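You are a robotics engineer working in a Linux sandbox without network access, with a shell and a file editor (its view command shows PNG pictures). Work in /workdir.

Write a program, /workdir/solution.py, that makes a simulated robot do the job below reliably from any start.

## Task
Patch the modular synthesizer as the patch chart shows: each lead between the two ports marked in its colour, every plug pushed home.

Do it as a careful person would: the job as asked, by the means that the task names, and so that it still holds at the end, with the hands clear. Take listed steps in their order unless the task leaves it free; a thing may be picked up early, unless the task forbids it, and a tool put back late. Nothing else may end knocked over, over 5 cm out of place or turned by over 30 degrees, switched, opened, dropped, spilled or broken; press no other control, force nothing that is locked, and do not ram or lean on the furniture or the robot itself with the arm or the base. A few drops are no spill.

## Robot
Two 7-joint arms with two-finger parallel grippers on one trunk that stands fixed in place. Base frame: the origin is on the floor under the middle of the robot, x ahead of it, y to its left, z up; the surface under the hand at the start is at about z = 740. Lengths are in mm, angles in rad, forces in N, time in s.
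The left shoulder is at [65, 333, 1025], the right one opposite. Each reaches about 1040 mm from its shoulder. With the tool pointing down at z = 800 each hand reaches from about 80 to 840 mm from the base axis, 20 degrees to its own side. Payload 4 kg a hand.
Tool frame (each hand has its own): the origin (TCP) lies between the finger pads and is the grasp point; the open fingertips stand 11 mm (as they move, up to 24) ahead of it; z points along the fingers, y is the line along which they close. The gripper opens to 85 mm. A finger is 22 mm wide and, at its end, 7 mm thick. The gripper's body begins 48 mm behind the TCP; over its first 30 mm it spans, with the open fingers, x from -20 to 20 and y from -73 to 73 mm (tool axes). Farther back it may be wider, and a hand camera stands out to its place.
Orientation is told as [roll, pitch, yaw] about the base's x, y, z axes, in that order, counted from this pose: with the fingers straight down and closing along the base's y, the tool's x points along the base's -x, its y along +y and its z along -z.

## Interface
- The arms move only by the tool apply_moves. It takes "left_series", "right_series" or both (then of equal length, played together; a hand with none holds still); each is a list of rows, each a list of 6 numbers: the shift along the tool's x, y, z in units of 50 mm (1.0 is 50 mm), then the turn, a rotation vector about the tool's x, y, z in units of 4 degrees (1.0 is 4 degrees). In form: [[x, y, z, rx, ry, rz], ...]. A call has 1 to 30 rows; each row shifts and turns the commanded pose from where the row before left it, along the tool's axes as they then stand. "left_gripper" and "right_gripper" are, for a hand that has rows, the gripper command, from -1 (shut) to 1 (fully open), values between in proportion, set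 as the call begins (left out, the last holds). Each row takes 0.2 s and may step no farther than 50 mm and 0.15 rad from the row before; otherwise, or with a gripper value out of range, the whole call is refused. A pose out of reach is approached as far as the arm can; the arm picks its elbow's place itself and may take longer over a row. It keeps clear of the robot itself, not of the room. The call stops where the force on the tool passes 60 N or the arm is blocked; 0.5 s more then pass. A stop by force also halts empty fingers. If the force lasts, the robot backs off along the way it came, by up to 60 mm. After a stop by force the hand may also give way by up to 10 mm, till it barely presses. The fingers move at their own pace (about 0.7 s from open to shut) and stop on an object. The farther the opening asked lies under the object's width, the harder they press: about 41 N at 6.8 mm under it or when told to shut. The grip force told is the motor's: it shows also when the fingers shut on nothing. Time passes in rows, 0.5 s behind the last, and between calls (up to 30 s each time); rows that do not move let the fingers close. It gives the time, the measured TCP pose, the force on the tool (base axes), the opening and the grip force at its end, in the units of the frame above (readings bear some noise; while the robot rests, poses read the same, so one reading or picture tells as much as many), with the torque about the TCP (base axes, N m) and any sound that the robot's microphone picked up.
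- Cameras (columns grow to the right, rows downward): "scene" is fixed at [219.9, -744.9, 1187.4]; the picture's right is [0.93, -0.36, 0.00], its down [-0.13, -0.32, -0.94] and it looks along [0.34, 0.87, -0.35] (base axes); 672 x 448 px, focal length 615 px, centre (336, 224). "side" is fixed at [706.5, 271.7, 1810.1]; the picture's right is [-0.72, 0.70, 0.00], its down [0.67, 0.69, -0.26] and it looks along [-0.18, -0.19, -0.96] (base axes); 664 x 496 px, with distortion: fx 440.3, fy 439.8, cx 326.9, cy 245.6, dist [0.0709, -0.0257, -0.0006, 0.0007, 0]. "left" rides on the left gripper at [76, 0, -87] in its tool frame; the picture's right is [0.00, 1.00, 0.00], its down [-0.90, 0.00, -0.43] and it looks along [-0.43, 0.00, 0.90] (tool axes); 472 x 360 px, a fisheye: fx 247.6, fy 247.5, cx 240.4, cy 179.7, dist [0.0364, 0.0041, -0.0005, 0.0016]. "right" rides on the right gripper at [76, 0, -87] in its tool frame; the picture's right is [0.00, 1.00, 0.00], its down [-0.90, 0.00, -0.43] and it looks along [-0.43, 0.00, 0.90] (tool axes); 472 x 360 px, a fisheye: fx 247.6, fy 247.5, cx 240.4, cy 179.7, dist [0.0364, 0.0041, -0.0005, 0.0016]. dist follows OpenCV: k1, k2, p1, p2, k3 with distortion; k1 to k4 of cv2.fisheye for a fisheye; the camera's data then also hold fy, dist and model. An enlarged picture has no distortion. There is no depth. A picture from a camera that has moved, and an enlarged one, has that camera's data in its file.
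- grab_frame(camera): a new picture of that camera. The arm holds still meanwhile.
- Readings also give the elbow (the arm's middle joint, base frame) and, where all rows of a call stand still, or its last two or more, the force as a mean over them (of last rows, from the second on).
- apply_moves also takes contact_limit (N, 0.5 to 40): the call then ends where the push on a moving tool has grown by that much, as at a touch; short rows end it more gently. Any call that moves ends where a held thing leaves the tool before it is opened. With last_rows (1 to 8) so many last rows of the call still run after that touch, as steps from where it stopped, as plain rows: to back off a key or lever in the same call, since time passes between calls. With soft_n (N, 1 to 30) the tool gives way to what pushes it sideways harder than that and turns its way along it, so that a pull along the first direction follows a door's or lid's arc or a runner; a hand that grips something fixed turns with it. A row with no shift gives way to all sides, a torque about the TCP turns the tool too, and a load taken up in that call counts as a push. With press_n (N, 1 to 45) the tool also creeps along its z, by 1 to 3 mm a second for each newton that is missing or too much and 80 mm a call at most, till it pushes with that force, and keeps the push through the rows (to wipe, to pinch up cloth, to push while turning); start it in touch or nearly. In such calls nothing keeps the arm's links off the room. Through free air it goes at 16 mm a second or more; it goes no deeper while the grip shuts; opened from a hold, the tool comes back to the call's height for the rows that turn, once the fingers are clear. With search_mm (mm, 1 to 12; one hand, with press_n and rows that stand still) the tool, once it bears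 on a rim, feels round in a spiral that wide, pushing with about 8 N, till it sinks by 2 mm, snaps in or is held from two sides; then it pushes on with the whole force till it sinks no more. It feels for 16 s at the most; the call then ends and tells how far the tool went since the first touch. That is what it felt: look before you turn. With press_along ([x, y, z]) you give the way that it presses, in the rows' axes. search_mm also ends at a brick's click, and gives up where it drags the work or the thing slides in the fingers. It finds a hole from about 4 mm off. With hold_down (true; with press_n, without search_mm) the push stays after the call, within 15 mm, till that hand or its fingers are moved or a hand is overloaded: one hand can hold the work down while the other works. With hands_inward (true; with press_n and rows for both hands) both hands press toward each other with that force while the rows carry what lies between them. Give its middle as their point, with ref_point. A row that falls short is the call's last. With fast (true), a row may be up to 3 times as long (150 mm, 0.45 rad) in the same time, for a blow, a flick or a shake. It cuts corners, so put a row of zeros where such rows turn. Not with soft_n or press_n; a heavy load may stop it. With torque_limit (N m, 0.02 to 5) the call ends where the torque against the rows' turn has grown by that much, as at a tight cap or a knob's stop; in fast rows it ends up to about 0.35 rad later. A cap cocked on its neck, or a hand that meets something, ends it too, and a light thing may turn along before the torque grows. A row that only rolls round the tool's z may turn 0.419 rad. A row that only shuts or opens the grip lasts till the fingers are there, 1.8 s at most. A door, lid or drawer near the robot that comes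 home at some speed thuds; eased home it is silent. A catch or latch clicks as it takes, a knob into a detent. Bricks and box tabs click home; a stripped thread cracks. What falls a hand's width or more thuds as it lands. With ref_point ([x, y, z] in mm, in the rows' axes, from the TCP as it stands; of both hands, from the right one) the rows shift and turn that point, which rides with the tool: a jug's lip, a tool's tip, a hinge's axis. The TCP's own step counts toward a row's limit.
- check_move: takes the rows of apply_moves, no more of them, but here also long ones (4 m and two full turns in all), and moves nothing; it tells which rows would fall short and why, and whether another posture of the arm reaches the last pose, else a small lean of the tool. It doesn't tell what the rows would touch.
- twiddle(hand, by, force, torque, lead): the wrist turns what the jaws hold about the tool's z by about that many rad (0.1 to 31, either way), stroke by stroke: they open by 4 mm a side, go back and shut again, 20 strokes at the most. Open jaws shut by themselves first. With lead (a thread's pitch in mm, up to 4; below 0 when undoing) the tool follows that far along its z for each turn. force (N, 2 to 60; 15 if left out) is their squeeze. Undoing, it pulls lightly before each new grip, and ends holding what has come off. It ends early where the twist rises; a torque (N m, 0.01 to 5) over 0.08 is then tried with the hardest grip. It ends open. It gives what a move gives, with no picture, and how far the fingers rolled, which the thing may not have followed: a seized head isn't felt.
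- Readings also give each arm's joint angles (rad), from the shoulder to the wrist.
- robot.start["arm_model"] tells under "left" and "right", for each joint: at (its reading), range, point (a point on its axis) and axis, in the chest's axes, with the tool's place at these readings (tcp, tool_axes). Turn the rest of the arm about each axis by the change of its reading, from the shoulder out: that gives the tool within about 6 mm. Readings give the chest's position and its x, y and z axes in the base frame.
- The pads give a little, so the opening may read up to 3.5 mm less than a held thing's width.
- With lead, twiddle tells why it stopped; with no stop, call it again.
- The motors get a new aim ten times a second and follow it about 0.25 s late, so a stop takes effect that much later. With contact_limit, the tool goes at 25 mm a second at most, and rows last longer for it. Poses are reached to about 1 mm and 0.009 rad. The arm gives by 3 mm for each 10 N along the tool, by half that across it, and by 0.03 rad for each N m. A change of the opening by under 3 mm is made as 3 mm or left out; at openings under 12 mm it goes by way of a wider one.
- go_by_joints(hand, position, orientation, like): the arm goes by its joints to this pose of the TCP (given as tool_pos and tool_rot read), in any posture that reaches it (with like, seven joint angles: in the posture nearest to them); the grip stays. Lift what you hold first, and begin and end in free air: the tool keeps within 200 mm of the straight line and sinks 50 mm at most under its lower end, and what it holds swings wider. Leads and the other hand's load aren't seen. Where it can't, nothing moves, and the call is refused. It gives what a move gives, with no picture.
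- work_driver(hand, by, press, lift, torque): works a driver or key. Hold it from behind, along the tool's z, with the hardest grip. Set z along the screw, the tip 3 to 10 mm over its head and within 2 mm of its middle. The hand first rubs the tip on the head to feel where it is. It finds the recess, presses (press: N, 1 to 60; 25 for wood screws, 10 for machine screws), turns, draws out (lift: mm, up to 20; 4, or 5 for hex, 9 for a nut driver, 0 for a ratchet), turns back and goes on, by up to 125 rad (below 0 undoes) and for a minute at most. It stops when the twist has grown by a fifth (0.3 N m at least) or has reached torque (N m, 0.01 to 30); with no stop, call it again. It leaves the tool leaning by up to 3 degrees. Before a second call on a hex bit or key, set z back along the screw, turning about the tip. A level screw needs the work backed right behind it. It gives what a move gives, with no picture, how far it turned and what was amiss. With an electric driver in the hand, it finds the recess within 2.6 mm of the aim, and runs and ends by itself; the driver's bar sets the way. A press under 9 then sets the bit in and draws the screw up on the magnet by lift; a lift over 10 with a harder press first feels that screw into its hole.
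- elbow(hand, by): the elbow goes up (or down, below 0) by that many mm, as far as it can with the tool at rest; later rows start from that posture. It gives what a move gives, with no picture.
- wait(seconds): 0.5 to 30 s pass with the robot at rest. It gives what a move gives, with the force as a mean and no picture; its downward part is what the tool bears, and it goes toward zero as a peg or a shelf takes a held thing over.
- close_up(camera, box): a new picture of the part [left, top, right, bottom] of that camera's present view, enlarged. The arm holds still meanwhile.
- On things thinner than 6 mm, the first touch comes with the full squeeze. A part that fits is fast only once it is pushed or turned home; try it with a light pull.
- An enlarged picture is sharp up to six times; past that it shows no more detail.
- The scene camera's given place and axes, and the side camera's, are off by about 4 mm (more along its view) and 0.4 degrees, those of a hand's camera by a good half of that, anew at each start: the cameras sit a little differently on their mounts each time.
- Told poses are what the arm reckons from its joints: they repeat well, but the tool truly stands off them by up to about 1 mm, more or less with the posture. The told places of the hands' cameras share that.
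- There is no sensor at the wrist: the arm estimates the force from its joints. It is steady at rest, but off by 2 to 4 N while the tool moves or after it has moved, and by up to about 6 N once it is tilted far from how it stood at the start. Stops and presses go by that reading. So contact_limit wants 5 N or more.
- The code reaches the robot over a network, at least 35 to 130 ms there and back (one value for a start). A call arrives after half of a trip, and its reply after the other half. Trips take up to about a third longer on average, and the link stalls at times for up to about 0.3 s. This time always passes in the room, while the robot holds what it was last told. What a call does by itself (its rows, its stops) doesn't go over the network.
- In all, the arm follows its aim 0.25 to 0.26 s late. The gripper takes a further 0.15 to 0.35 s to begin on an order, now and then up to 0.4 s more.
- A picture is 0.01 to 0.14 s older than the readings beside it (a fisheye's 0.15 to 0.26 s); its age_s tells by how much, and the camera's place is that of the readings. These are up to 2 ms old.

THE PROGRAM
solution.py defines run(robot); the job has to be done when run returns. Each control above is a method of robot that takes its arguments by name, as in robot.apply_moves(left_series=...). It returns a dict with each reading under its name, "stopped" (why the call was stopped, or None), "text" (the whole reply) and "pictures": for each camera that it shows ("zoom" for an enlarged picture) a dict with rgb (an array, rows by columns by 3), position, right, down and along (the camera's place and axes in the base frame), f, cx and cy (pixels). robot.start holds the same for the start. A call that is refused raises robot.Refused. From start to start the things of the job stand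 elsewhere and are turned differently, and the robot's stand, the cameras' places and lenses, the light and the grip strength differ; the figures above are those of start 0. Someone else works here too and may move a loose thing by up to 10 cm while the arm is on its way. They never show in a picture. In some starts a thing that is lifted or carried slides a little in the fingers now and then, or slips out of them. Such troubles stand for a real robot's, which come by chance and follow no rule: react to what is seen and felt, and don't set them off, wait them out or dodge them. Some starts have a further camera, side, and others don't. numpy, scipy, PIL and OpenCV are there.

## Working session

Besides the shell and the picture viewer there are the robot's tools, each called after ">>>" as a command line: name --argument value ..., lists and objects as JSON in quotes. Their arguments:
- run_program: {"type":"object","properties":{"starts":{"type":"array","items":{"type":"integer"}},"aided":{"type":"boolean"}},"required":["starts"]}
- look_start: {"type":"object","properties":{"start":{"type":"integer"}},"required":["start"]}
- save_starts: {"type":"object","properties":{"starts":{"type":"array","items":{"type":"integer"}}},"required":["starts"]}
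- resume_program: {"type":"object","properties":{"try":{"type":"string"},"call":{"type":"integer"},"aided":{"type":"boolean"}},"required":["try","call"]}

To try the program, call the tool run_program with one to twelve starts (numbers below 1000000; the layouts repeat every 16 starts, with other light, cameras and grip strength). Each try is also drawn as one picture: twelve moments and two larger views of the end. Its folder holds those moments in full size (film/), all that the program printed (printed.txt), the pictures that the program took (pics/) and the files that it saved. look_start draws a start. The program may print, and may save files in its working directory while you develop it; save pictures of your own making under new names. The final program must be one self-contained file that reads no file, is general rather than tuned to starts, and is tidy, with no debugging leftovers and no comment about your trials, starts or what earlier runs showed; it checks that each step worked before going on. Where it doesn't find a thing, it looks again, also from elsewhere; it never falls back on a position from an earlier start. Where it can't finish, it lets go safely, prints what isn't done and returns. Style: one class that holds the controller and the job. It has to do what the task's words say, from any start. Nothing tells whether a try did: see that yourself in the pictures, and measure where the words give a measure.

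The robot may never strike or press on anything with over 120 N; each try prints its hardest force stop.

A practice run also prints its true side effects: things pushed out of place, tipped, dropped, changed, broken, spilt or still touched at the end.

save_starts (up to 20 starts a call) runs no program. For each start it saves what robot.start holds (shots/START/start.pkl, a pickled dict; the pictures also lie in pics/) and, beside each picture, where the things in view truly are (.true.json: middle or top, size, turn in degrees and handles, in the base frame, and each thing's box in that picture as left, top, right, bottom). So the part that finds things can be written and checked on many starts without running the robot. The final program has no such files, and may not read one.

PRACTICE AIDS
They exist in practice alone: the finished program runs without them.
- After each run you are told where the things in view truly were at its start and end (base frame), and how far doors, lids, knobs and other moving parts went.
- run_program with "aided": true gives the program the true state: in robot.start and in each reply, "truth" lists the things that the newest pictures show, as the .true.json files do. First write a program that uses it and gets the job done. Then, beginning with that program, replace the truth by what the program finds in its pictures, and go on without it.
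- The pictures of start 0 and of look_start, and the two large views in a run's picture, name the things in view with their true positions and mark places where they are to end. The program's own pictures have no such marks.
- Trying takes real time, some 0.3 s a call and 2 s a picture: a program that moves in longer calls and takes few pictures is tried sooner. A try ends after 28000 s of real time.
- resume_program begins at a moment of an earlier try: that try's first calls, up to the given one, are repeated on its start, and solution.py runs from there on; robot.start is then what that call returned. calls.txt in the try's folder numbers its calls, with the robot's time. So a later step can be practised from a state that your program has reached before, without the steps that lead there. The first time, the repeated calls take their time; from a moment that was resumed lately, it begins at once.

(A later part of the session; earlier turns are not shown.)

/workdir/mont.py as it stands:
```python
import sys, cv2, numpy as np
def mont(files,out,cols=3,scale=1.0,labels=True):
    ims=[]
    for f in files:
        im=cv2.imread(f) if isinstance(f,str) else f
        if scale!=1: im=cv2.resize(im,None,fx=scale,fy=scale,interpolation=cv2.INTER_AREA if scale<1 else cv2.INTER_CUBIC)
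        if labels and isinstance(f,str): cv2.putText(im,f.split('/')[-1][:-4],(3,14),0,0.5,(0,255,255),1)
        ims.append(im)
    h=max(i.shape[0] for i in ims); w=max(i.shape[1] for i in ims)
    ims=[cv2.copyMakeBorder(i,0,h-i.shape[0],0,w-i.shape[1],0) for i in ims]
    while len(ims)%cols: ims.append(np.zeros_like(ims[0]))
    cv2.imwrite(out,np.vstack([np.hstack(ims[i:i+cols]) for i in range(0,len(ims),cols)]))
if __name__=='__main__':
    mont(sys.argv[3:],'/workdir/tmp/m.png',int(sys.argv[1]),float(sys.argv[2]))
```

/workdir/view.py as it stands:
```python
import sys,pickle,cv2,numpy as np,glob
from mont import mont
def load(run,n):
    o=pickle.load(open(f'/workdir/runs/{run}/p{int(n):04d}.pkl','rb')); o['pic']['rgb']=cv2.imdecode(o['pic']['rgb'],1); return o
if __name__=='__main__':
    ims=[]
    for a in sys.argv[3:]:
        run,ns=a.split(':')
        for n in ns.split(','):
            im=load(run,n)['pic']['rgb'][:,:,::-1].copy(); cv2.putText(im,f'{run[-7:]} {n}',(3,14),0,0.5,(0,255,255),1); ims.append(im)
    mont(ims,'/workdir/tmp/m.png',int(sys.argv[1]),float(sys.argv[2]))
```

>>> run_program --starts '[7012,7014,7004,7005,7008,7009,7010,7011,7013,7015,7000,7007]'

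```text
start 7012: the program ran to its end; ended at 1219 s after 661 calls; force stops 0; side effects: none; picture: runs/046_start7012/film.png
truly, at the start (base frame, mm): red lead middle [403.0, 320.0, 742.0]; red plug middle [429.0, 228.0, 744.0], turned 64.0 degrees; red plug middle [464.0, 247.0, 744.0], turned 172.0 degrees; yellow lead middle [516.0, -164.0, 742.0]; yellow plug middle [442.0, -103.0, 744.0], turned -167.0 degrees; yellow plug middle [473.0, -78.0, 744.0], turned 74.0 degrees; blue lead middle [583.0, 441.0, 742.0]; blue plug middle [557.0, 350.0, 744.0], turned 26.0 degrees; blue plug middle [597.0, 350.0, 744.0], turned 163.0 degrees; green lead middle [560.0, -77.0, 745.0]; green plug middle [495.0, -10.0, 744.0], turned -151.0 degrees; green plug middle [528.0, 13.0, 744.0], turned -146.0 degrees; orange lead middle [662.0, 439.0, 742.0]; orange plug middle [635.0, 349.0, 744.0], turned 15.0 degrees; orange plug middle [675.0, 346.0, 744.0], turned 156.0 degrees; purple lead middle [590.0, -212.0, 742.0]
truly, at the end (base frame, mm): red lead middle [721.0, 188.0, 876.0]; red plug middle [687.0, 210.0, 801.0], turned -154.0 degrees; red plug middle [686.0, 162.0, 801.0], turned 167.0 degrees; yellow lead middle [703.0, 169.0, 874.0]; yellow plug middle [686.0, 114.0, 801.0], turned -28.0 degrees; yellow plug middle [654.0, 211.0, 800.0], turned 12.0 degrees; blue lead middle [703.0, 115.0, 873.0]; blue plug middle [653.0, 163.0, 801.0], turned -177.0 degrees; blue plug middle [685.0, 66.0, 801.0], turned 171.0 degrees; green lead middle [669.0, 68.0, 875.0]; green plug middle [651.0, 19.0, 801.0], turned 54.0 degrees; green plug middle [653.0, 115.0, 801.0], turned -7.0 degrees; orange lead middle [683.0, 62.0, 868.0]; orange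 plug middle [619.0, 67.0, 800.0], turned -166.0 degrees; orange plug middle [684.0, 18.0, 801.0], turned -158.0 degrees; purple lead middle [692.0, 25.0, 834.0]
Trouble: the fingers came down on something beside the purple lead.
All leads are patched.
seated 14 sim 1218.5 real 1499

start 7014: the program ran to its end; ended at 1214 s after 636 calls; force stops 0; side effects: none; picture: runs/046_start7014/film.png
truly, at the start (base frame, mm): red lead middle [518.0, 298.0, 742.0]; red plug middle [501.0, 204.0, 744.0], turned 38.0 degrees; red plug middle [541.0, 205.0, 744.0], turned 146.0 degrees; yellow lead middle [555.0, -198.0, 742.0]; yellow plug middle [561.0, -102.0, 744.0], turned 142.0 degrees; yellow plug middle [600.0, -113.0, 744.0], turned 16.0 degrees; blue lead middle [645.0, 425.0, 742.0]; blue plug middle [614.0, 335.0, 744.0], turned 29.0 degrees; blue plug middle [654.0, 330.0, 744.0], turned 137.0 degrees; green lead middle [528.0, -107.0, 742.0]; green plug middle [520.0, -12.0, 744.0], turned 154.0 degrees; green plug middle [560.0, -17.0, 744.0], turned 27.0 degrees; orange lead middle [755.0, 304.0, 742.0]; orange plug middle [776.0, 226.0, 744.0], turned 25.0 degrees; orange plug middle [816.0, 229.0, 744.0], turned 159.0 degrees; purple lead middle [814.0, -222.0, 742.0]
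truly, at the end (base frame, mm): red lead middle [722.0, 215.0, 839.0]; red plug middle [682.0, 177.0, 801.0], turned -157.0 degrees; red plug middle [681.0, 225.0, 801.0], turned 140.0 degrees; yellow lead middle [690.0, 181.0, 883.0]; yellow plug middle [648.0, 224.0, 801.0], turned -29.0 degrees; yellow plug middle [683.0, 129.0, 801.0], turned 51.0 degrees; blue lead middle [692.0, 135.0, 882.0]; blue plug middle [649.0, 176.0, 801.0], turned -145.0 degrees; blue plug middle [684.0, 81.0, 801.0], turned 169.0 degrees; green lead middle [684.0, 81.0, 875.0]; green plug middle [652.0, 32.0, 801.0], turned -31.0 degrees; green plug middle [650.0, 128.0, 801.0], turned 11.0 degrees; orange lead middle [637.0, 68.0, 841.0]; orange plug middle [685.0, 33.0, 801.0], turned -121.0 degrees; orange plug middle [618.0, 79.0, 801.0], turned -106.0 degrees; purple lead middle [694.0, 42.0, 833.0]
All leads are patched.
seated 14 sim 1213.7 real 1454

start 7004: the program ran to its end; ended at 2698 s after 1229 calls; force stops 0; side effects: none; picture: runs/046_start7004/film.png
truly, at the start (base frame, mm): red lead middle [467.0, 415.0, 742.0]; red plug middle [452.0, 321.0, 744.0], turned 39.0 degrees; red plug middle [492.0, 323.0, 744.0], turned 147.0 degrees; yellow lead middle [527.0, -167.0, 742.0]; yellow plug middle [542.0, -72.0, 744.0], turned 134.0 degrees; yellow plug middle [579.0, -87.0, 744.0], turned 6.0 degrees; blue lead middle [611.0, 434.0, 742.0]; blue plug middle [572.0, 347.0, 744.0], turned 24.0 degrees; blue plug middle [611.0, 339.0, 744.0], turned 132.0 degrees; green lead middle [700.0, -182.0, 742.0]; green plug middle [655.0, -98.0, 744.0], turned 171.0 degrees; green plug middle [693.0, -87.0, 744.0], turned 43.0 degrees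; orange lead middle [710.0, 466.0, 743.0]; orange plug middle [681.0, 374.0, 744.0], turned 174.0 degrees; orange plug middle [720.0, 372.0, 744.0], turned 173.0 degrees; purple lead middle [780.0, -167.0, 742.0]
truly, at the end (base frame, mm): red lead middle [694.0, 229.0, 875.0]; red plug middle [659.0, 252.0, 801.0], turned -156.0 degrees; red plug middle [658.0, 204.0, 801.0], turned 166.0 degrees; yellow lead middle [674.0, 210.0, 875.0]; yellow plug middle [657.0, 156.0, 801.0], turned -23.0 degrees; yellow plug middle [626.0, 252.0, 801.0], turned 11.0 degrees; blue lead middle [668.0, 161.0, 880.0]; blue plug middle [656.0, 108.0, 801.0], turned -149.0 degrees; blue plug middle [625.0, 204.0, 801.0], turned 139.0 degrees; green lead middle [652.0, 109.0, 880.0]; green plug middle [622.0, 60.0, 800.0], turned -28.0 degrees; green plug middle [624.0, 156.0, 801.0], turned 10.0 degrees; orange lead middle [653.0, 107.0, 869.0]; orange plug middle [590.0, 109.0, 800.0], turned -159.0 degrees; orange plug middle [655.0, 60.0, 801.0], turned -161.0 degrees; purple lead middle [662.0, 66.0, 832.0]
Trouble: the black lead is no longer where it was.
Trouble: the black lead by the wall was missed.
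Trouble: the black lead by the wall was missed.
Trouble: the left arm found no way.
Trouble: the left arm found no way.
Trouble: the left arm found no way.
Trouble: the left arm found no way.
Trouble: the left arm found no way.
Trouble: the left arm found no way.
Trouble: the left arm found no way.
Trouble: the left arm found no way.
Trouble: the left arm found no way.
Trouble: the left arm found no way.
Trouble: the left arm found no way.
Trouble: the left arm found no way.
Trouble: the left arm found no way.
Trouble: the left arm found no way.
Trouble: the left arm found no way.
Not done, these leads are not patched: black.
seated 12 sim 2698.1 real 2229

start 7005: the program ran to its end; ended at 1229 s after 661 calls; force stops 0; side effects: none; picture: runs/046_start7005/film.png
truly, at the start (base frame, mm): red lead middle [479.0, 356.0, 742.0]; red plug middle [476.0, 260.0, 744.0], turned 47.0 degrees; red plug middle [516.0, 268.0, 744.0], turned 154.0 degrees; yellow lead middle [551.0, -147.0, 742.0]; yellow plug middle [576.0, -55.0, 744.0], turned 128.0 degrees; yellow plug middle [612.0, -73.0, 744.0], turned -1.0 degrees; blue lead middle [653.0, 469.0, 742.0]; blue plug middle [617.0, 380.0, 744.0], turned 8.0 degrees; blue plug middle [657.0, 374.0, 744.0], turned 144.0 degrees; green lead middle [680.0, -196.0, 742.0]; green plug middle [661.0, -102.0, 744.0], turned 154.0 degrees; green plug middle [701.0, -103.0, 744.0], turned 26.0 degrees; orange lead middle [715.0, 496.0, 743.0]; orange plug middle [690.0, 408.0, 744.0], turned 14.0 degrees; orange plug middle [729.0, 404.0, 744.0], turned 147.0 degrees; purple lead middle [740.0, -177.0, 742.0]
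truly, at the end (base frame, mm): red lead middle [741.0, 248.0, 876.0]; red plug middle [705.0, 265.0, 801.0], turned -143.0 degrees; red plug middle [711.0, 217.0, 801.0], turned 178.0 degrees; yellow lead middle [727.0, 226.0, 873.0]; yellow plug middle [717.0, 169.0, 801.0], turned -14.0 degrees; yellow plug middle [672.0, 260.0, 801.0], turned 15.0 degrees; blue lead middle [731.0, 180.0, 876.0]; blue plug middle [678.0, 213.0, 801.0], turned -135.0 degrees; blue plug middle [723.0, 122.0, 801.0], turned 177.0 degrees; green lead middle [725.0, 122.0, 874.0]; green plug middle [696.0, 70.0, 801.0], turned -18.0 degrees; green plug middle [684.0, 165.0, 801.0], turned 21.0 degrees; orange lead middle [695.0, 113.0, 882.0]; orange plug middle [658.0, 113.0, 801.0], turned 4.0 degrees; orange plug middle [729.0, 74.0, 801.0], turned 22.0 degrees; purple lead middle [736.0, 84.0, 832.0]
Trouble: the orange lead is no longer where it was.
Trouble: the black lead is no longer where it was.
All leads are patched.
seated 14 sim 1228.8 real 1577

start 7008: the program ran to its end; ended at 1297 s after 676 calls; force stops 0; side effects: none; picture: runs/046_start7008/film.png
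truly, at the start (base frame, mm): red lead middle [454.0, 420.0, 742.0]; red plug middle [481.0, 329.0, 744.0], turned 65.0 degrees; red plug middle [516.0, 348.0, 744.0], turned 172.0 degrees; yellow lead middle [516.0, -204.0, 742.0]; yellow plug middle [447.0, -138.0, 744.0], turned -171.0 degrees; yellow plug middle [480.0, -116.0, 744.0], turned 61.0 degrees; blue lead middle [588.0, 416.0, 742.0]; blue plug middle [570.0, 322.0, 744.0], turned 38.0 degrees; blue plug middle [610.0, 323.0, 744.0], turned 145.0 degrees; green lead middle [624.0, -214.0, 742.0]; green plug middle [604.0, -120.0, 744.0], turned 155.0 degrees; green plug middle [644.0, -120.0, 744.0], turned 27.0 degrees; orange lead middle [664.0, 402.0, 742.0]; orange plug middle [644.0, 309.0, 744.0], turned 43.0 degrees; orange plug middle [684.0, 309.0, 744.0], turned 136.0 degrees; purple lead middle [750.0, -247.0, 742.0]
truly, at the end (base frame, mm): red lead middle [658.0, 185.0, 876.0]; red plug middle [627.0, 212.0, 801.0], turned -159.0 degrees; red plug middle [619.0, 164.0, 801.0], turned 158.0 degrees; yellow lead middle [637.0, 169.0, 874.0]; yellow plug middle [612.0, 117.0, 801.0], turned -33.0 degrees; yellow plug middle [594.0, 217.0, 801.0], turned 4.0 degrees; blue lead middle [630.0, 121.0, 873.0]; blue plug middle [587.0, 169.0, 801.0], turned -150.0 degrees; blue plug middle [605.0, 69.0, 800.0], turned 162.0 degrees; green lead middle [607.0, 71.0, 874.0]; green plug middle [566.0, 27.0, 801.0], turned -32.0 degrees; green plug middle [580.0, 122.0, 800.0], turned 1.0 degrees; orange lead middle [604.0, 68.0, 867.0]; orange plug middle [540.0, 79.0, 801.0], turned -155.0 degrees; orange plug middle [598.0, 22.0, 801.0], turned -175.0 degrees; purple lead middle [608.0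, 29.0, 833.0]
All leads are patched.
seated 14 sim 1297.2 real 1513

start 7009: the program ran to its end; ended at 1151 s after 611 calls; force stops 0; side effects: none; picture: runs/046_start7009/film.png
truly, at the start (base frame, mm): red lead middle [453.0, 412.0, 742.0]; red plug middle [481.0, 320.0, 744.0], turned 48.0 degrees; red plug middle [515.0, 339.0, 745.0], turned -160.0 degrees; yellow lead middle [419.0, -98.0, 742.0]; yellow plug middle [454.0, -9.0, 744.0], turned 121.0 degrees; yellow plug middle [488.0, -31.0, 744.0], turned -8.0 degrees; blue lead middle [544.0, 306.0, 742.0]; blue plug middle [508.0, 216.0, 744.0], turned 61.0 degrees; blue plug middle [548.0, 214.0, 744.0], turned 141.0 degrees; green lead middle [575.0, -258.0, 742.0]; green plug middle [550.0, -166.0, 744.0], turned 158.0 degrees; green plug middle [590.0, -164.0, 744.0], turned 29.0 degrees; orange lead middle [653.0, 430.0, 742.0]; orange plug middle [640.0, 335.0, 744.0], turned 41.0 degrees; orange plug middle [680.0, 338.0, 744.0], turned 148.0 degrees; purple lead middle [760.0, -245.0, 742.0]
truly, at the end (base frame, mm): red lead middle [733.0, 187.0, 875.0]; red plug middle [701.0, 213.0, 801.0], turned -165.0 degrees; red plug middle [695.0, 166.0, 801.0], turned 165.0 degrees; yellow lead middle [711.0, 170.0, 875.0]; yellow plug middle [688.0, 118.0, 801.0], turned -37.0 degrees; yellow plug middle [669.0, 218.0, 801.0], turned 4.0 degrees; blue lead middle [694.0, 117.0, 879.0]; blue plug middle [681.0, 71.0, 801.0], turned -165.0 degrees; blue plug middle [662.0, 171.0, 801.0], turned 115.0 degrees; green lead middle [679.0, 73.0, 878.0]; green plug middle [641.0, 28.0, 801.0], turned -40.0 degrees; green plug middle [655.0, 123.0, 800.0], turned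 4.0 degrees; orange lead middle [678.0, 68.0, 870.0]; orange plug middle [616.0, 80.0, 801.0], turned -162.0 degrees; orange plug middle [674.0, 23.0, 800.0], turned -174.0 degrees; purple lead middle [681.0, 28.0, 833.0]
All leads are patched.
seated 14 sim 1151.0 real 1336

start 7010: the program ran to its end; ended at 1167 s after 617 calls; force stops 0; side effects: none; picture: runs/046_start7010/film.png
truly, at the start (base frame, mm): red lead middle [495.0, 365.0, 742.0]; red plug middle [427.0, 298.0, 744.0], turned 2.0 degrees; red plug middle [460.0, 276.0, 744.0], turned 110.0 degrees; yellow lead middle [429.0, -204.0, 742.0]; yellow plug middle [431.0, -108.0, 744.0], turned 142.0 degrees; yellow plug middle [470.0, -117.0, 744.0], turned 13.0 degrees; blue lead middle [603.0, 427.0, 742.0]; blue plug middle [578.0, 334.0, 744.0], turned 38.0 degrees; blue plug middle [618.0, 332.0, 744.0], turned 134.0 degrees; green lead middle [629.0, -243.0, 742.0]; green plug middle [602.0, -152.0, 744.0], turned 160.0 degrees; green plug middle [642.0, -149.0, 744.0], turned 31.0 degrees; orange lead middle [668.0, 441.0, 742.0]; orange plug middle [655.0, 350.0, 744.0], turned 19.0 degrees; orange plug middle [695.0, 351.0, 744.0], turned 156.0 degrees; purple lead middle [720.0, -252.0, 742.0]
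truly, at the end (base frame, mm): red lead middle [702.0, 198.0, 876.0]; red plug middle [665.0, 214.0, 801.0], turned -144.0 degrees; red plug middle [672.0, 166.0, 801.0], turned 177.0 degrees; yellow lead middle [687.0, 176.0, 874.0]; yellow plug middle [679.0, 119.0, 801.0], turned -14.0 degrees; yellow plug middle [632.0, 209.0, 801.0], turned 19.0 degrees; blue lead middle [694.0, 129.0, 874.0]; blue plug middle [639.0, 161.0, 801.0], turned -132.0 degrees; blue plug middle [686.0, 71.0, 801.0], turned 178.0 degrees; green lead middle [683.0, 73.0, 879.0]; green plug middle [660.0, 19.0, 800.0], turned -15.0 degrees; green plug middle [646.0, 114.0, 801.0], turned 22.0 degrees; orange lead middle [683.0, 71.0, 867.0]; orange plug middle [621.0, 62.0, 801.0], turned -142.0 degrees; orange plug middle [693.0, 24.0, 801.0], turned -142.0 degrees; purple lead middle [698.0, 31.0, 832.0]
All leads are patched.
seated 14 sim 1167.4 real 1322

start 7011: the program ran to its end; ended at 1163 s after 620 calls; force stops 0; side effects: none; picture: runs/046_start7011/film.png
truly, at the start (base frame, mm): red lead middle [459.0, 393.0, 742.0]; red plug middle [431.0, 302.0, 744.0], turned 31.0 degrees; red plug middle [470.0, 298.0, 744.0], turned 138.0 degrees; yellow lead middle [577.0, -230.0, 745.0]; yellow plug middle [522.0, -158.0, 744.0], turned -163.0 degrees; yellow plug middle [557.0, -132.0, 745.0], turned -83.0 degrees; blue lead middle [588.0, 402.0, 742.0]; blue plug middle [568.0, 309.0, 744.0], turned 43.0 degrees; blue plug middle [608.0, 309.0, 744.0], turned 136.0 degrees; green lead middle [603.0, -236.0, 742.0]; green plug middle [607.0, -137.0, 744.0], turned 154.0 degrees; green plug middle [644.0, -153.0, 744.0], turned 122.0 degrees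; orange lead middle [670.0, 420.0, 742.0]; orange plug middle [639.0, 329.0, 744.0], turned 29.0 degrees; orange plug middle [679.0, 324.0, 744.0], turned 137.0 degrees; purple lead middle [708.0, -249.0, 742.0]
truly, at the end (base frame, mm): red lead middle [662.0, 199.0, 873.0]; red plug middle [622.0, 217.0, 801.0], turned -143.0 degrees; red plug middle [630.0, 170.0, 801.0], turned 172.0 degrees; yellow lead middle [637.0, 175.0, 883.0]; yellow plug middle [589.0, 212.0, 801.0], turned -18.0 degrees; yellow plug middle [638.0, 122.0, 801.0], turned 53.0 degrees; blue lead middle [646.0, 131.0, 882.0]; blue plug middle [598.0, 164.0, 801.0], turned -132.0 degrees; blue plug middle [646.0, 75.0, 801.0], turned 175.0 degrees; green lead middle [642.0, 78.0, 880.0]; green plug middle [622.0, 22.0, 800.0], turned -13.0 degrees; green plug middle [606.0, 117.0, 800.0], turned 23.0 degrees; orange lead middle [643.0, 72.0, 872.0]; orange plug middle [581.0, 64.0, 801.0], turned -137.0 degrees; orange plug middle [654.0, 28.0, 801.0], turned -158.0 degrees; purple lead middle [661.0, 37.0, 834.0]
All leads are patched.
seated 14 sim 1162.8 real 1376

start 7013: the program ran to its end; ended at 1141 s after 617 calls; force stops 0; side effects: none; picture: runs/046_start7013/film.png
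truly, at the start (base frame, mm): red lead middle [503.0, 412.0, 742.0]; red plug middle [487.0, 318.0, 744.0], turned 39.0 degrees; red plug middle [527.0, 320.0, 744.0], turned 147.0 degrees; yellow lead middle [419.0, -100.0, 742.0]; yellow plug middle [423.0, -5.0, 744.0], turned 141.0 degrees; yellow plug middle [461.0, -14.0, 744.0], turned 12.0 degrees; blue lead middle [442.0, 294.0, 742.0]; blue plug middle [457.0, 200.0, 744.0], turned 57.0 degrees; blue plug middle [494.0, 214.0, 744.0], turned 164.0 degrees; green lead middle [598.0, -230.0, 742.0]; green plug middle [605.0, -135.0, 744.0], turned 139.0 degrees; green plug middle [644.0, -146.0, 744.0], turned 10.0 degrees; orange lead middle [660.0, 406.0, 742.0]; orange plug middle [639.0, 313.0, 744.0], turned 36.0 degrees; orange plug middle [679.0, 312.0, 744.0], turned 143.0 degrees; purple lead middle [696.0, -264.0, 742.0]
truly, at the end (base frame, mm): red lead middle [670.0, 199.0, 879.0]; red plug middle [642.0, 166.0, 801.0], turned -143.0 degrees; red plug middle [639.0, 214.0, 801.0], turned 133.0 degrees; yellow lead middle [658.0, 174.0, 874.0]; yellow plug middle [646.0, 118.0, 800.0], turned -19.0 degrees; yellow plug middle [606.0, 211.0, 801.0], turned 17.0 degrees; blue lead middle [661.0, 129.0, 875.0]; blue plug middle [610.0, 163.0, 801.0], turned -139.0 degrees; blue plug middle [649.0, 70.0, 801.0], turned 173.0 degrees; green lead middle [648.0, 71.0, 877.0]; green plug middle [620.0, 20.0, 801.0], turned -19.0 degrees; green plug middle [613.0, 115.0, 801.0], turned 13.0 degrees; orange lead middle [647.0, 70.0, 867.0]; orange plug middle [584.0, 65.0, 801.0], turned -155.0 degrees; orange plug middle [653.0, 22.0, 800.0], turned -155.0 degrees; purple lead middle [660.0,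 32.0, 836.0]
All leads are patched.
seated 14 sim 1141.0 real 1329

start 7015: the program ran to its end; ended at 1268 s after 655 calls; force stops 0; side effects: none; picture: runs/046_start7015/film.png
truly, at the start (base frame, mm): red lead middle [398.0, 342.0, 742.0]; red plug middle [403.0, 247.0, 744.0], turned 51.0 degrees; red plug middle [441.0, 257.0, 744.0], turned 158.0 degrees; yellow lead middle [551.0, -253.0, 742.0]; yellow plug middle [516.0, -163.0, 744.0], turned 164.0 degrees; yellow plug middle [556.0, -157.0, 744.0], turned 35.0 degrees; blue lead middle [543.0, 416.0, 742.0]; blue plug middle [552.0, 321.0, 744.0], turned 54.0 degrees; blue plug middle [591.0, 333.0, 744.0], turned 162.0 degrees; green lead middle [613.0, -218.0, 742.0]; green plug middle [604.0, -122.0, 744.0], turned 148.0 degrees; green plug middle [644.0, -127.0, 744.0], turned 20.0 degrees; orange lead middle [661.0, 412.0, 742.0]; orange plug middle [651.0, 317.0, 744.0], turned 42.0 degrees; orange plug middle [691.0, 322.0, 744.0], turned 150.0 degrees; purple lead middle [693.0, -224.0, 742.0]
truly, at the end (base frame, mm): red lead middle [649.0, 193.0, 882.0]; red plug middle [618.0, 167.0, 801.0], turned -155.0 degrees; red plug middle [624.0, 215.0, 801.0], turned 122.0 degrees; yellow lead middle [627.0, 170.0, 883.0]; yellow plug middle [591.0, 219.0, 801.0], turned -36.0 degrees; yellow plug middle [612.0, 119.0, 801.0], turned 44.0 degrees; blue lead middle [622.0, 123.0, 881.0]; blue plug middle [585.0, 171.0, 800.0], turned -150.0 degrees; blue plug middle [606.0, 72.0, 801.0], turned 159.0 degrees; green lead middle [605.0, 75.0, 878.0]; green plug middle [567.0, 28.0, 801.0], turned -32.0 degrees; green plug middle [579.0, 123.0, 800.0],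 turned 4.0 degrees; orange lead middle [602.0, 68.0, 872.0]; orange plug middle [541.0, 80.0, 801.0], turned -159.0 degrees; orange plug middle [600.0, 24.0, 801.0], turned -173.0 degrees; purple lead middle [607.0, 29.0, 833.0]
All leads are patched.
seated 14 sim 1268.0 real 1482

start 7000: the program ran to its end; ended at 1176 s after 620 calls; force stops 0; side effects: none; picture: runs/046_start7000/film.png
truly, at the start (base frame, mm): red lead middle [475.0, 307.0, 742.0]; red plug middle [418.0, 230.0, 744.0], turned 12.0 degrees; red plug middle [454.0, 213.0, 744.0], turned 119.0 degrees; yellow lead middle [385.0, -105.0, 742.0]; yellow plug middle [412.0, -13.0, 744.0], turned 126.0 degrees; yellow plug middle [447.0, -32.0, 744.0], turned -2.0 degrees; blue lead middle [602.0, 395.0, 742.0]; blue plug middle [567.0, 307.0, 744.0], turned 26.0 degrees; blue plug middle [606.0, 300.0, 744.0], turned 134.0 degrees; green lead middle [629.0, -241.0, 742.0]; green plug middle [613.0, -147.0, 744.0], turned 153.0 degrees; green plug middle [653.0, -148.0, 744.0], turned 24.0 degrees; orange lead middle [684.0, 386.0, 742.0]; orange plug middle [642.0, 300.0, 744.0], turned 23.0 degrees; orange plug middle [681.0, 291.0, 744.0], turned 130.0 degrees; purple lead middle [699.0, -216.0, 742.0]
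truly, at the end (base frame, mm): red lead middle [645.0, 181.0, 874.0]; red plug middle [608.0, 204.0, 801.0], turned -147.0 degrees; red plug middle [610.0, 156.0, 801.0], turned 168.0 degrees; yellow lead middle [626.0, 163.0, 874.0]; yellow plug middle [612.0, 108.0, 801.0], turned -24.0 degrees; yellow plug middle [575.0, 203.0, 800.0], turned 18.0 degrees; blue lead middle [628.0, 116.0, 875.0]; blue plug middle [577.0, 155.0, 801.0], turned -142.0 degrees; blue plug middle [614.0, 60.0, 801.0], turned 174.0 degrees; green lead middle [611.0, 63.0, 879.0]; green plug middle [584.0, 11.0, 801.0], turned -21.0 degrees; green plug middle [579.0, 107.0, 800.0], turned 12.0 degrees; orange lead middle [611.0, 60.0, 868.0]; orange plug middle [549.0, 57.0, 801.0], turned -149.0 degrees; orange plug middle [617.0, 12.0, 800.0], turned -163.0 degrees; purple lead middle [622.0, 19.0, 832.0]
All leads are patched.
seated 14 sim 1176.2 real 1409

start 7007: the program ran to its end; ended at 1269 s after 650 calls; force stops 0; side effects: none; picture: runs/046_start7007/film.png
truly, at the start (base frame, mm): red lead middle [515.0, 419.0, 742.0]; red plug middle [480.0, 330.0, 744.0], turned 27.0 degrees; red plug middle [520.0, 323.0, 744.0], turned 135.0 degrees; yellow lead middle [527.0, -241.0, 742.0]; yellow plug middle [503.0, -149.0, 744.0], turned 158.0 degrees; yellow plug middle [543.0, -147.0, 744.0], turned 29.0 degrees; blue lead middle [590.0, 436.0, 742.0]; blue plug middle [575.0, 342.0, 744.0], turned 27.0 degrees; blue plug middle [615.0, 344.0, 744.0], turned 148.0 degrees; green lead middle [633.0, -235.0, 742.0]; green plug middle [594.0, -148.0, 744.0], turned 167.0 degrees; green plug middle [633.0, -140.0, 744.0], turned 38.0 degrees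; orange lead middle [669.0, 443.0, 742.0]; orange plug middle [655.0, 353.0, 744.0], turned 15.0 degrees; orange plug middle [695.0, 352.0, 744.0], turned 140.0 degrees; purple lead middle [694.0, -251.0, 742.0]
truly, at the end (base frame, mm): red lead middle [632.0, 199.0, 883.0]; red plug middle [609.0, 167.0, 801.0], turned -144.0 degrees; red plug middle [602.0, 214.0, 801.0], turned 144.0 degrees; yellow lead middle [620.0, 174.0, 880.0]; yellow plug middle [569.0, 209.0, 801.0], turned -23.0 degrees; yellow plug middle [617.0, 119.0, 801.0], turned 100.0 degrees; blue lead middle [627.0, 129.0, 879.0]; blue plug middle [577.0, 161.0, 801.0], turned -132.0 degrees; blue plug middle [624.0, 72.0, 801.0], turned -172.0 degrees; green lead middle [619.0, 73.0, 881.0]; green plug middle [599.0, 19.0, 801.0], turned -24.0 degrees; green plug middle [584.0, 114.0, 801.0], turned 27.0 degrees; orange lead middle [620.0, 72.0, 869.0]; orange plug middle [559.0, 62.0, 801.0], turned -142.0 degrees; orange plug middle [632.0, 24.0, 801.0], turned -142.0 degrees; purple lead middle [638.0, 33.0, 835.0]
Trouble: the lead slipped out of the right hand.
Trouble: the lead slipped out of the right hand.
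All leads are patched.
seated 14 sim 1268.9 real 1460
```

```bash
cd /workdir; awk '/STEP black/{f=1} f' runs/046_start7004/log.txt | cut -c1-175 | grep -v "apply |l" | head -100
```

```text
## STEP black {'left': None, 'right': None}
564 t1026 go_by |r n0 [524.5  -8.1 925. ] w20.0 F[-1. -1.  0.] q[ 1.   0.5  0.4  2.3 -0.1 -0.5 -0.1] el[ 176. -162. 1393.] 
565 t1030 go_by |r n0 [509.  -62.3 955.6] w20.0 F[ 0. -1. -2.] q[ 0.9  0.4  0.7  2.3  1.  -0.8 -0.7] el[ 171. -198. 1409.] 
566 t1032 go_by |r n0 [ 495.2 -109.6  982.5] w20.0 F[ 0. -2. -1.] q[ 0.6  0.4  0.7  2.3  1.5 -1.  -0.8] el[ 189. -249. 1417.] 
567 t1036 go_by |r n0 [ 449.8 -265.3 1070.1] w20.0 F[ 0. -2. -0.] q[ 1.   0.3  1.3  1.6  2.7 -1.5 -1.4] el[ 145. -225. 1423.] 
568 t1045 go_by |l n0 [ 780.   373.9 1029.5] w19.6 F[0. 1. 1.] q[ 0.1  0.9  0.5  0.6  2.7 -1.4  1.5] el[ 390.  309. 1285.] 
569 close_up {'camera': 'left', 'box': [78, 0, 311, 208]}
## TROUBLE the black lead is no longer where it was
## STEP black {'left': None, 'right': None}
570 t1053 go_by |l n0 [ 450.2  366.3 1070. ] w19.6 F[1. 1. 0.] q[ 0.7  0.3  1.2  1.6  2.7 -1.5 -1.1] el[ 178.  251. 1421.] 
571 t1055 go_by |l n0 [ 603.   416.3 1019.9] w19.6 F[ 1.  0. -0.] q[ 0.2  0.7  0.7  1.1  2.7 -1.5 -1.1] el[ 318.  289. 1355.] 
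572 grab_frame {'camera': 'left'}
## wall 546.5481973317501 414.00000000000006 card [890.2  79.8 883.1]
## lying black 290 0.47 [578.5 292.5 745.2] no truth;
573 close_up {'camera': 'left', 'box': [194, 0, 321, 99]}
574 t1058 go_by |l n0 [ 449.5  367.3 1070.2] w19.6 F[ 2. -1. -1.] q[ 0.6  0.3  1.2  1.6  2.7 -1.5 -1.1] el[ 178.  253. 1421.] 
575 t1060 go_by |r n0 [ 603.  -132.9 1019.5] w20.0 F[ 0. -1.  1.] q[ 0.6  0.7  0.7  1.   2.7 -1.6 -1.7] el[ 291. -169. 1338.] 
576 grab_frame {'camera': 'right'}
## lying black 290 0.46 [ 564.4 -287.6  745.2] no truth;
577 close_up {'camera': 'right', 'box': [161, 161, 272, 251]}
578 t1063 go_by |r n0 [ 449.7 -265.1 1070. ] w20.0 F[-0. -2.  1.] q[ 1.   0.3  1.3  1.6  2.7 -1.4 -1.4] el[ 143. -223. 1423.] 
579 t1066 go_by |l n0 [ 399.8  129.9 1020.1] w19.6 F[2. 2. 0.] q[ 1.4  0.4  1.2  1.7  2.8 -1.3 -1.7] el[ 101.  179. 1416.] 
580 grab_frame {'camera': 'left'}
## lying black 290 0.56 [365.3 284.9 745.2] no truth; 0.53 [443.3 284.6 745.2] no truth;
581 close_up {'camera': 'left', 'box': [206, 161, 317, 251]}
582 close_up {'camera': 'left', 'box': [159, 161, 269, 251]}
583 t1069 go_by |l n0 [ 450.   366.6 1069.6] w19.6 F[-0. -1.  1.] q[ 0.6  0.3  1.2  1.6  2.7 -1.5 -1.1] el[ 177.  254. 1422.] 
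584 t1071 go_by |r n0 [ 399.3 -119.5 1019.2] w20.0 F[ 0. -3.  0.] q[ 1.4  0.4  1.1  1.7  2.8 -1.3 -1.7] el[ 103. -173. 1413.] 
585 grab_frame {'camera': 'right'}
## lying black 290 0.46 [ 434.6 -274.5  745.2] no truth;
586 close_up {'camera': 'right', 'box': [207, 161, 318, 250]}
587 t1073 go_by |r n0 [ 449.5 -265.4 1070.5] w20.0 F[-1. -2. -0.] q[ 1.   0.3  1.3  1.6  2.7 -1.5 -1.4] el[ 144. -224. 1423.] 
588 t1083 go_by |l n0 [ 702.5  400.8 1020.3] w19.6 F[0. 0. 2.] q[ 0.   0.9  0.5  0.6  2.7 -1.7  1.8] el[ 389.  326. 1287.] 
589 grab_frame {'camera': 'left'}
## lying black 290 0.60 [967.  487.8 745.2] no truth; 0.54 [964.8 471.7 745.2] no truth;
590 close_up {'camera': 'left', 'box': [344, 11, 424, 131]}
## lying black 60 0.84 [965.9 471.  745.2] no truth; 0.74 [967.6 487.6 745.2] no truth;
591 t1088 go_by |l n0 [ 966.3  421.8 1030.1] w19.6 F[-0.  0.  1.] q[-0.1  1.2  0.4  0.2  2.7 -1.   0.4] el[ 448.  364. 1184.] MARGIN j4 0.14 
592 close_up {'camera': 'left', 'box': [47, 0, 367, 85]}
## lying black 100 0.89 [966.2 488.2 745.2] no truth; 0.84 [963.6 472.2 745.2] no truth;
## grasp c100.0 NO behind 45.0 [922.5 479.3] lean[-23.   2.]
593 t1094 go_by |l n0 [ 749.7  416.6 1020.3] w19.6 F[1. 1. 0.] q[ 0.   0.9  0.6  0.6  2.6 -1.6 -1.3] el[ 396.  328. 1278.] 
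594 close_up {'camera': 'left', 'box': [119, 99, 260, 195]}
595 t1100 go_by |l n0 [ 837.2  422.  1029.6] w19.6 F[-2.  2.  1.] q[ 0.   0.9  0.5  0.6  2.7 -1.2  0.3] el[ 398.  334. 1276.] 
## touch -2.3
## TROUBLE the black lead by the wall was missed
## STEP black {'left': None, 'right': None}
614 t1138 go_by |l n0 [ 450.   366.  1070.4] w42.9 F[1. 1. 1.] q[ 0.7  0.3  1.2  1.6  2.7 -1.5 -1.1] el[ 178.  252. 1421.] 
615 t1140 go_by |l n0 [ 603.2  416.4 1019.6] w42.9 F[-2. -0.  1.] q[ 0.2  0.7  0.7  1.1  2.7 -1.5 -1.1] el[ 317.  289. 1355.] 
616 grab_frame {'camera': 'left'}
## wall 545.5481973317501 413.00000000000006 card [890.2  79.8 883.1]
## lying black 290 0.46 [579.6 291.6 745.2] no truth;
617 close_up {'camera': 'left', 'box': [193, 0, 320, 98]}
618 t1143 go_by |l n0 [ 449.8  365.1 1070.1] w42.9 F[1. 2. 0.] q[ 0.6  0.3  1.2  1.6  2.7 -1.5 -1.1] el[ 178.  252. 1421.] 
619 t1145 go_by |r n0 [ 603.4 -132.4 1019.7] w20.0 F[ 0. -1. -0.] q[ 0.6  0.7  0.7  1.   2.7 -1.6 -1.7] el[ 291. -168. 1337.] 
620 grab_frame {'camera': 'right'}
## lying black 290 0.46 [ 564.  -287.8  745.2] no truth;
621 close_up {'camera': 'right', 'box': [161, 161, 272, 251]}
622 t1148 go_by |r n0 [ 449.5 -264.7 1069.7] w20.0 F[ 0. -1. -1.] q[ 1.   0.3  1.3  1.6  2.7 -1.5 -1.4] el[ 145. -223. 1423.] 
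623 t1151 go_by |l n0 [ 400.2  129.9 1019.9] w42.9 F[1. 2. 1.] q[ 1.4  0.4  1.2  1.7  2.8 -1.3 -1.7] el[ 102.  175. 1414.] 
624 grab_frame {'camera': 'left'}
## lying black 290 0.49 [574.9 -21.7 745.2] no truth;
625 close_up {'camera': 'left', 'box': [68, 0, 179, 89]}
626 t1154 go_by |l n0 [ 449.7  365.8 1070.3] w42.9 F[1. 1. 0.] q[ 0.6  0.3  1.2  1.6  2.7 -1.5 -1.1] el[ 177.  253. 1422.] 
627 t1156 go_by |r n0 [ 399.6 -119.8 1019.9] w20.0 F[-1. -2.  1.] q[ 1.4  0.4  1.1  1.7  2.8 -1.3 -1.7] el[ 102. -175. 1414.] 
628 grab_frame {'camera': 'right'}
## lying black 290 0.46 [ 436.7 -275.1  745.2] no truth;
629 close_up {'camera': 'right', 'box': [207, 161, 319, 250]}
630 t1158 go_by |r n0 [ 449.7 -265.  1069.6] w20.0 F[ 0. -1. -0.] q[ 1.   0.3  1.3  1.6  2.7 -1.5 -1.4] el[ 145. -223. 1423.] 
631 t1168 go_by |l n0 [ 702.9  401.2 1019.9] w42.9 F[-1.  1. -0.] q[ 0.   0.9  0.5  0.6  2.7 -1.7  1.8] el[ 391.  326. 1285.] 
632 grab_frame {'camera': 'left'}
## lying black 290 0.49 [987.8 521.5 745.2] no truth; 0.47 [964.5 498.7 745.2] no truth;
633 close_up {'camera': 'left', 'box': [354, 0, 424, 116]}
## lying black 60 0.53 [969.2 499.9 745.2] no truth;
634 t1177 go_by |l n0 [ 449.9  365.6 1070. ] w42.9 F[ 2. -0.  2.] q[ 0.7  0.3  1.2  1.6  2.7 -1.5 -1.1] el[ 178.  250. 1421.] 
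635 t1186 go_by |r n0 [ 682.2 -147.1 1019.6] w20.0 F[ 0. -1. -1.] q[ 0.4  0.9  0.6  0.6  2.7 -1.7  1.4] el[ 365. -196. 1282.] 
636 grab_frame {'camera': 'right'}
## lying black 290 0.54 [731.4  10.9 745.2] no truth;
637 close_up {'camera': 'right', 'box': [161, 161, 271, 251]}
638 t1196 go_by |r n0 [ 450.  -265.2 1069.8] w20.0 F[-1. -2.  0.] q[ 1.   0.3  1.3  1.6  2.7 -1.5 -1.4] el[ 146. -220. 1422.] 
639 t1206 go_by |l n0 [ 419.9  401.2 1020. ] w42.9 F[-1. -2.  1.] q[ 0.8  0.3  1.2  1.8  2.8 -1.3  2.1] el[ 163.  247. 1425.] 
640 grab_frame {'camera': 'left'}
## lying black 290 0.53 [580.5 292.1 745.2] no truth; 0.47 [499.1 241.1 745.2] no truth;
641 close_up {'camera': 'left', 'box': [278, 133, 388, 231]}
642 close_up {'camera': 'left', 'box': [233, 163, 341, 253]}
643 t1217 go_by |l n0 [ 450.3  365.7 1069.7] w42.9 F[-1.  1.  1.] q[ 0.7  0.3  1.2  1.6  2.7 -1.5 -1.1] el[ 179.  251. 1421.] 
644 t1225 go_by |r n0 [ 399.6   -0.3 1020.5] w20.0 F[-0. -2. -1.] q[ 1.3  0.5  0.8  1.4  2.8 -1.4  1.1] el[ 128. -142. 1395.] 
645 grab_frame {'camera': 'right'}
## lying black 290 0.52 [362.2 154.2 745.2] no truth; 0.51 [438.2 155.  745.2] no truth;
646 close_up {'camera': 'right', 'box': [207, 160, 318, 250]}
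647 close_up {'camera': 'right', 'box': [161, 161, 272, 251]}
648 t1234 go_by |r n0 [ 449.9 -264.8 1069.6] w20.0 F[ 0. -0. -1.] q[ 1.   0.3  1.3  1.6  2.7 -1.4 -1.4] el[ 144. -223. 1423.] 
649 t1238 go_by |l n0 [ 969.6  420.2 1030.3] w42.9 F[-1.  1.  1.] q[-0.1  1.2  0.6  0.1  2.5 -1.1 -0.2] el[ 455.  369. 1164.] MARGIN j4 0.03 
650 close_up {'camera': 'left', 'box': [199, 0, 424, 111]}
## lying black 100 0.69 [968.9 500.7 745.2] no truth;
## grasp c781.1 NO behind 0.0 [968.9 500.7] lean[-23.  -7.]
651 t1242 go_by |l n0 [ 749.6  415.5 1020.2] w42.9 F[1. 0. 1.] q[ 0.   0.9  0.6  0.6  2.6 -1.6 -1.3] el[ 396.  326. 1279.] 
652 close_up {'camera': 'left', 'box': [116, 100, 255, 196]}
653 t1248 go_by |l n0 [ 840.   419.9 1029.7] w42.9 F[-2.  0. -1.] q[ 0.   0.9  0.5  0.6  2.7 -1.3  0.3] el[ 402.  333. 1270.] 
## touch -2.2
```

```bash
cd /workdir; awk '/^595 /,/^613 /' runs/046_start7004/log.txt | cut -c1-135;  awk '/^670 /,/^730 /' runs/046_start7004/log.txt | cut -c1-175 | grep -v "|r n0\|'right'\|lying black 290" | tail -32; grep "lying black 60\|lying black 100" runs/046_start7004/log.txt | head -3; python3 view.py 3 1.0 046_start7004:589,590,592,594,632,633,650,652,569
```

```text
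595 t1100 go_by |l n0 [ 837.2  422.  1029.6] w19.6 F[-2.  2.  1.] q[ 0.   0.9  0.5  0.6  2.7 -1.2  0.3] el[ 398.  334. 1276.] 
596 t1101 apply |l n7 [837.1 476.8 851.7] w0.0 F[ 1. -2.  1.] q[ 0.3  1.4  1.1  0.6  2.6 -1.2  0.2] el[ 458.  223. 1110.] 
597 t1103 apply |l n7 [837.1 506.3 790.1] w0.0 F[ 0. -1.  2.] q[ 0.3  1.4  1.1  0.6  2.6 -1.   0.2] el[ 466.  232. 1078.] 
598 t1108 apply |l n23 [837.7 530.5 790.3] w0.0 F[-1. -2.  2.] q[ 0.2  1.4  1.1  0.6  2.6 -1.   0.2] el[ 469.  248. 1079.] stopped in r
599 t1110 apply |l n7 [837.4 530.5 790.5] w0.0 F[ 1. -1.  0.] q[ 0.2  1.4  1.1  0.6  2.6 -1.   0.2] el[ 470.  249. 1077.] stopped in ro
600 t1110 apply |l n2 [837.3 528.2 790.3] w0.0 F[-1.  0. -0.] q[ 0.2  1.4  1.1  0.6  2.6 -1.   0.2] el[ 469.  245. 1079.] 
601 t1112 apply |l n4 [837.3 529.7 774.1] w0.0 F[-0.  0.  2.] q[ 0.2  1.5  1.1  0.6  2.6 -1.   0.2] el[ 470.  246. 1068.] 
602 t1115 apply |l n17 [837.4 528.5 763.4] w0.0 F[ 0. -1.  3.] q[ 0.2  1.5  1.1  0.6  2.6 -1.   0.2] el[ 471.  245. 1060.] stopped in r
603 t1117 apply |l n10 [837.2 528.2 763.4] w0.0 F[ 1. -0.  3.] q[ 0.2  1.5  1.1  0.6  2.6 -1.   0.2] el[ 471.  245. 1060.] stopped in r
604 t1118 apply |l n2 [837.4 529.4 764.5] w0.0 F[ 2. -0. -0.] q[ 0.2  1.5  1.1  0.6  2.6 -1.   0.2] el[ 471.  245. 1061.] 
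## touch -2.3
605 t1120 apply |l n11 [837.4 483.8 764.7] w0.0 F[-1.  1.  2.] q[ 0.3  1.5  1.2  0.6  2.6 -1.   0.1] el[ 464.  218. 1059.] 
606 t1122 apply |l n7 [837.6 463.6 765.9] w0.0 F[1. 1. 3.] q[-0.   1.4  0.8  0.5  2.3 -1.2  0.4] el[ 472.  346. 1109.] 
607 t1123 apply |l n2 [836.7 464.5 764. ] w42.9 F[0. 3. 4.] q[-0.   1.4  0.8  0.5  2.3 -1.2  0.4] el[ 472.  344. 1110.] 
608 t1124 apply |l n1 [836.8 464.3 763.9] w42.9 F[-1.  2.  4.] q[-0.   1.4  0.8  0.5  2.3 -1.2  0.4] el[ 472.  344. 1110.] 
609 t1125 apply |l n4 [837.9 435.9 764.9] w42.2 F[-0.  0.  5.] q[ 0.   1.3  0.8  0.5  2.3 -1.2  0.4] el[ 471.  321. 1115.] 
610 t1127 apply |l n1 [838.  433.8 766.6] w10.7 F[ 1. -2.  1.] q[ 0.   1.3  0.8  0.5  2.3 -1.2  0.4] el[ 471.  321. 1115.] stopped in r
611 t1129 apply |l n1 [838.5 434.3 766.2] w42.9 F[ 1. -0.  0.] q[ 0.   1.3  0.8  0.5  2.3 -1.2  0.4] el[ 471.  322. 1113.] 
## TROUBLE the black lead by the wall was missed
## STEP black {'left': None, 'right': None}
612 t1130 apply |l n5 [837.  426.  831.1] w42.9 F[0. 2. 0.] q[ 0.   1.3  0.9  0.5  2.3 -1.3  0.3] el[ 463.  321. 1145.] 
613 t1133 apply |l n12 [ 836.   423.  1030.1] w42.9 F[ 0.  1. -2.] q[ 0.1  1.   0.9  0.6  2.3 -1.3  0.4] el[ 409.  300. 1259.] 
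681 grab_frame {'camera': 'left'}
682 close_up {'camera': 'left', 'box': [70, 0, 181, 91]}
683 t1303 go_by |l n0 [ 449.9  366.  1070.3] w43.3 F[0. 0. 1.] q[ 0.6  0.3  1.2  1.6  2.7 -1.5 -1.2] el[ 176.  254. 1422.] 
688 t1316 go_by |l n0 [ 702.8  400.  1020.3] w43.3 F[1. 0. 1.] q[ 0.   0.9  0.5  0.6  2.7 -1.7  1.8] el[ 390.  324. 1286.] 
689 grab_frame {'camera': 'left'}
690 close_up {'camera': 'left', 'box': [354, 0, 424, 117]}
## lying black 60 0.75 [987.4 518.1 745.2] no truth;
691 close_up {'camera': 'left', 'box': [279, 17, 393, 140]}
692 t1326 go_by |l n0 [ 450.1  365.3 1070. ] w43.3 F[ 2. -0. -1.] q[ 0.7  0.3  1.2  1.6  2.7 -1.5 -1.1] el[ 177.  251. 1421.] 
697 t1355 go_by |l n0 [ 419.8  400.5 1020.3] w43.3 F[0. 1. 1.] q[ 0.8  0.3  1.2  1.8  2.8 -1.3  2.1] el[ 164.  245. 1424.] 
698 grab_frame {'camera': 'left'}
699 close_up {'camera': 'left', 'box': [279, 131, 390, 229]}
700 close_up {'camera': 'left', 'box': [135, 162, 243, 252]}
701 t1366 go_by |l n0 [ 449.7  365.7 1069.7] w43.3 F[1. 1. 0.] q[ 0.7  0.3  1.2  1.6  2.7 -1.5 -1.1] el[ 179.  249. 1420.] 
707 REFUSED go_by_joints it found no way there; nothing moved {'hand': 'left', 'position': [987.3833976876748, 420.5481973317501, 1030.0], 'orientation': [-0.17399170930749247
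708 REFUSED go_by_joints it found no way there; nothing moved {'hand': 'left', 'position': [987.3833976876748, 420.5481973317501, 1030.0], 'orientation': [-0.17399170930749247
709 t1388 apply |l n25 [ 959.5  417.6 1031.8] w43.3 F[ 0.  1. -1.] q[-0.1  1.2  0.8  0.1  2.3 -1.2 -0.2] el[ 455.  365. 1167.] MARGIN j4 0.02 
## TROUBLE the left arm found no way
710 t1393 go_by |l n0 [ 449.6  365.5 1069.8] w42.9 F[0. 0. 1.] q[ 0.7  0.3  1.2  1.6  2.7 -1.5 -1.1] el[ 180.  247. 1420.] 
711 t1395 go_by |l n0 [ 603.3  415.7 1019.3] w43.3 F[0. 0. 1.] q[ 0.2  0.7  0.7  1.1  2.7 -1.5 -1.1] el[ 317.  289. 1356.] 
712 grab_frame {'camera': 'left'}
## wall 546.5481973317501 414.00000000000006 card [890.2  79.8 883.1]
713 t1398 go_by |l n0 [ 449.3  366.7 1070.4] w43.3 F[1. 2. 2.] q[ 0.6  0.3  1.2  1.6  2.7 -1.5 -1.1] el[ 178.  253. 1421.] 
718 t1405 go_by |l n0 [ 399.7  130.2 1020.1] w43.3 F[-0.  1.  1.] q[ 1.4  0.4  1.1  1.7  2.8 -1.3 -1.7] el[ 101.  179. 1416.] 
719 grab_frame {'camera': 'left'}
720 t1409 go_by |l n0 [ 450.2  366.5 1070.2] w43.3 F[ 0. -0.  2.] q[ 0.6  0.3  1.2  1.6  2.7 -1.5 -1.1] el[ 178.  254. 1422.] 
725 t1422 go_by |l n0 [ 703.2  400.7 1020.3] w43.3 F[-2.  1.  1.] q[ 0.   0.9  0.5  0.6  2.7 -1.7  1.8] el[ 391.  327. 1285.] 
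726 grab_frame {'camera': 'left'}
727 close_up {'camera': 'left', 'box': [354, 0, 424, 117]}
## lying black 60 0.74 [986.8 518.2 745.2] no truth;
728 close_up {'camera': 'left', 'box': [279, 16, 393, 140]}
729 t1432 go_by |l n0 [ 450.   366.5 1070.3] w43.3 F[1. 1. 2.] q[ 0.6  0.3  1.2  1.6  2.7 -1.5 -1.1] el[ 178.  253. 1421.] 
## lying black 60 0.72 [780.  373.4 745.2] no truth;
## lying black 60 0.84 [965.9 471.  745.2] no truth; 0.74 [967.6 487.6 745.2] no truth;
## lying black 100 0.89 [966.2 488.2 745.2] no truth; 0.84 [963.6 472.2 745.2] no truth;
```

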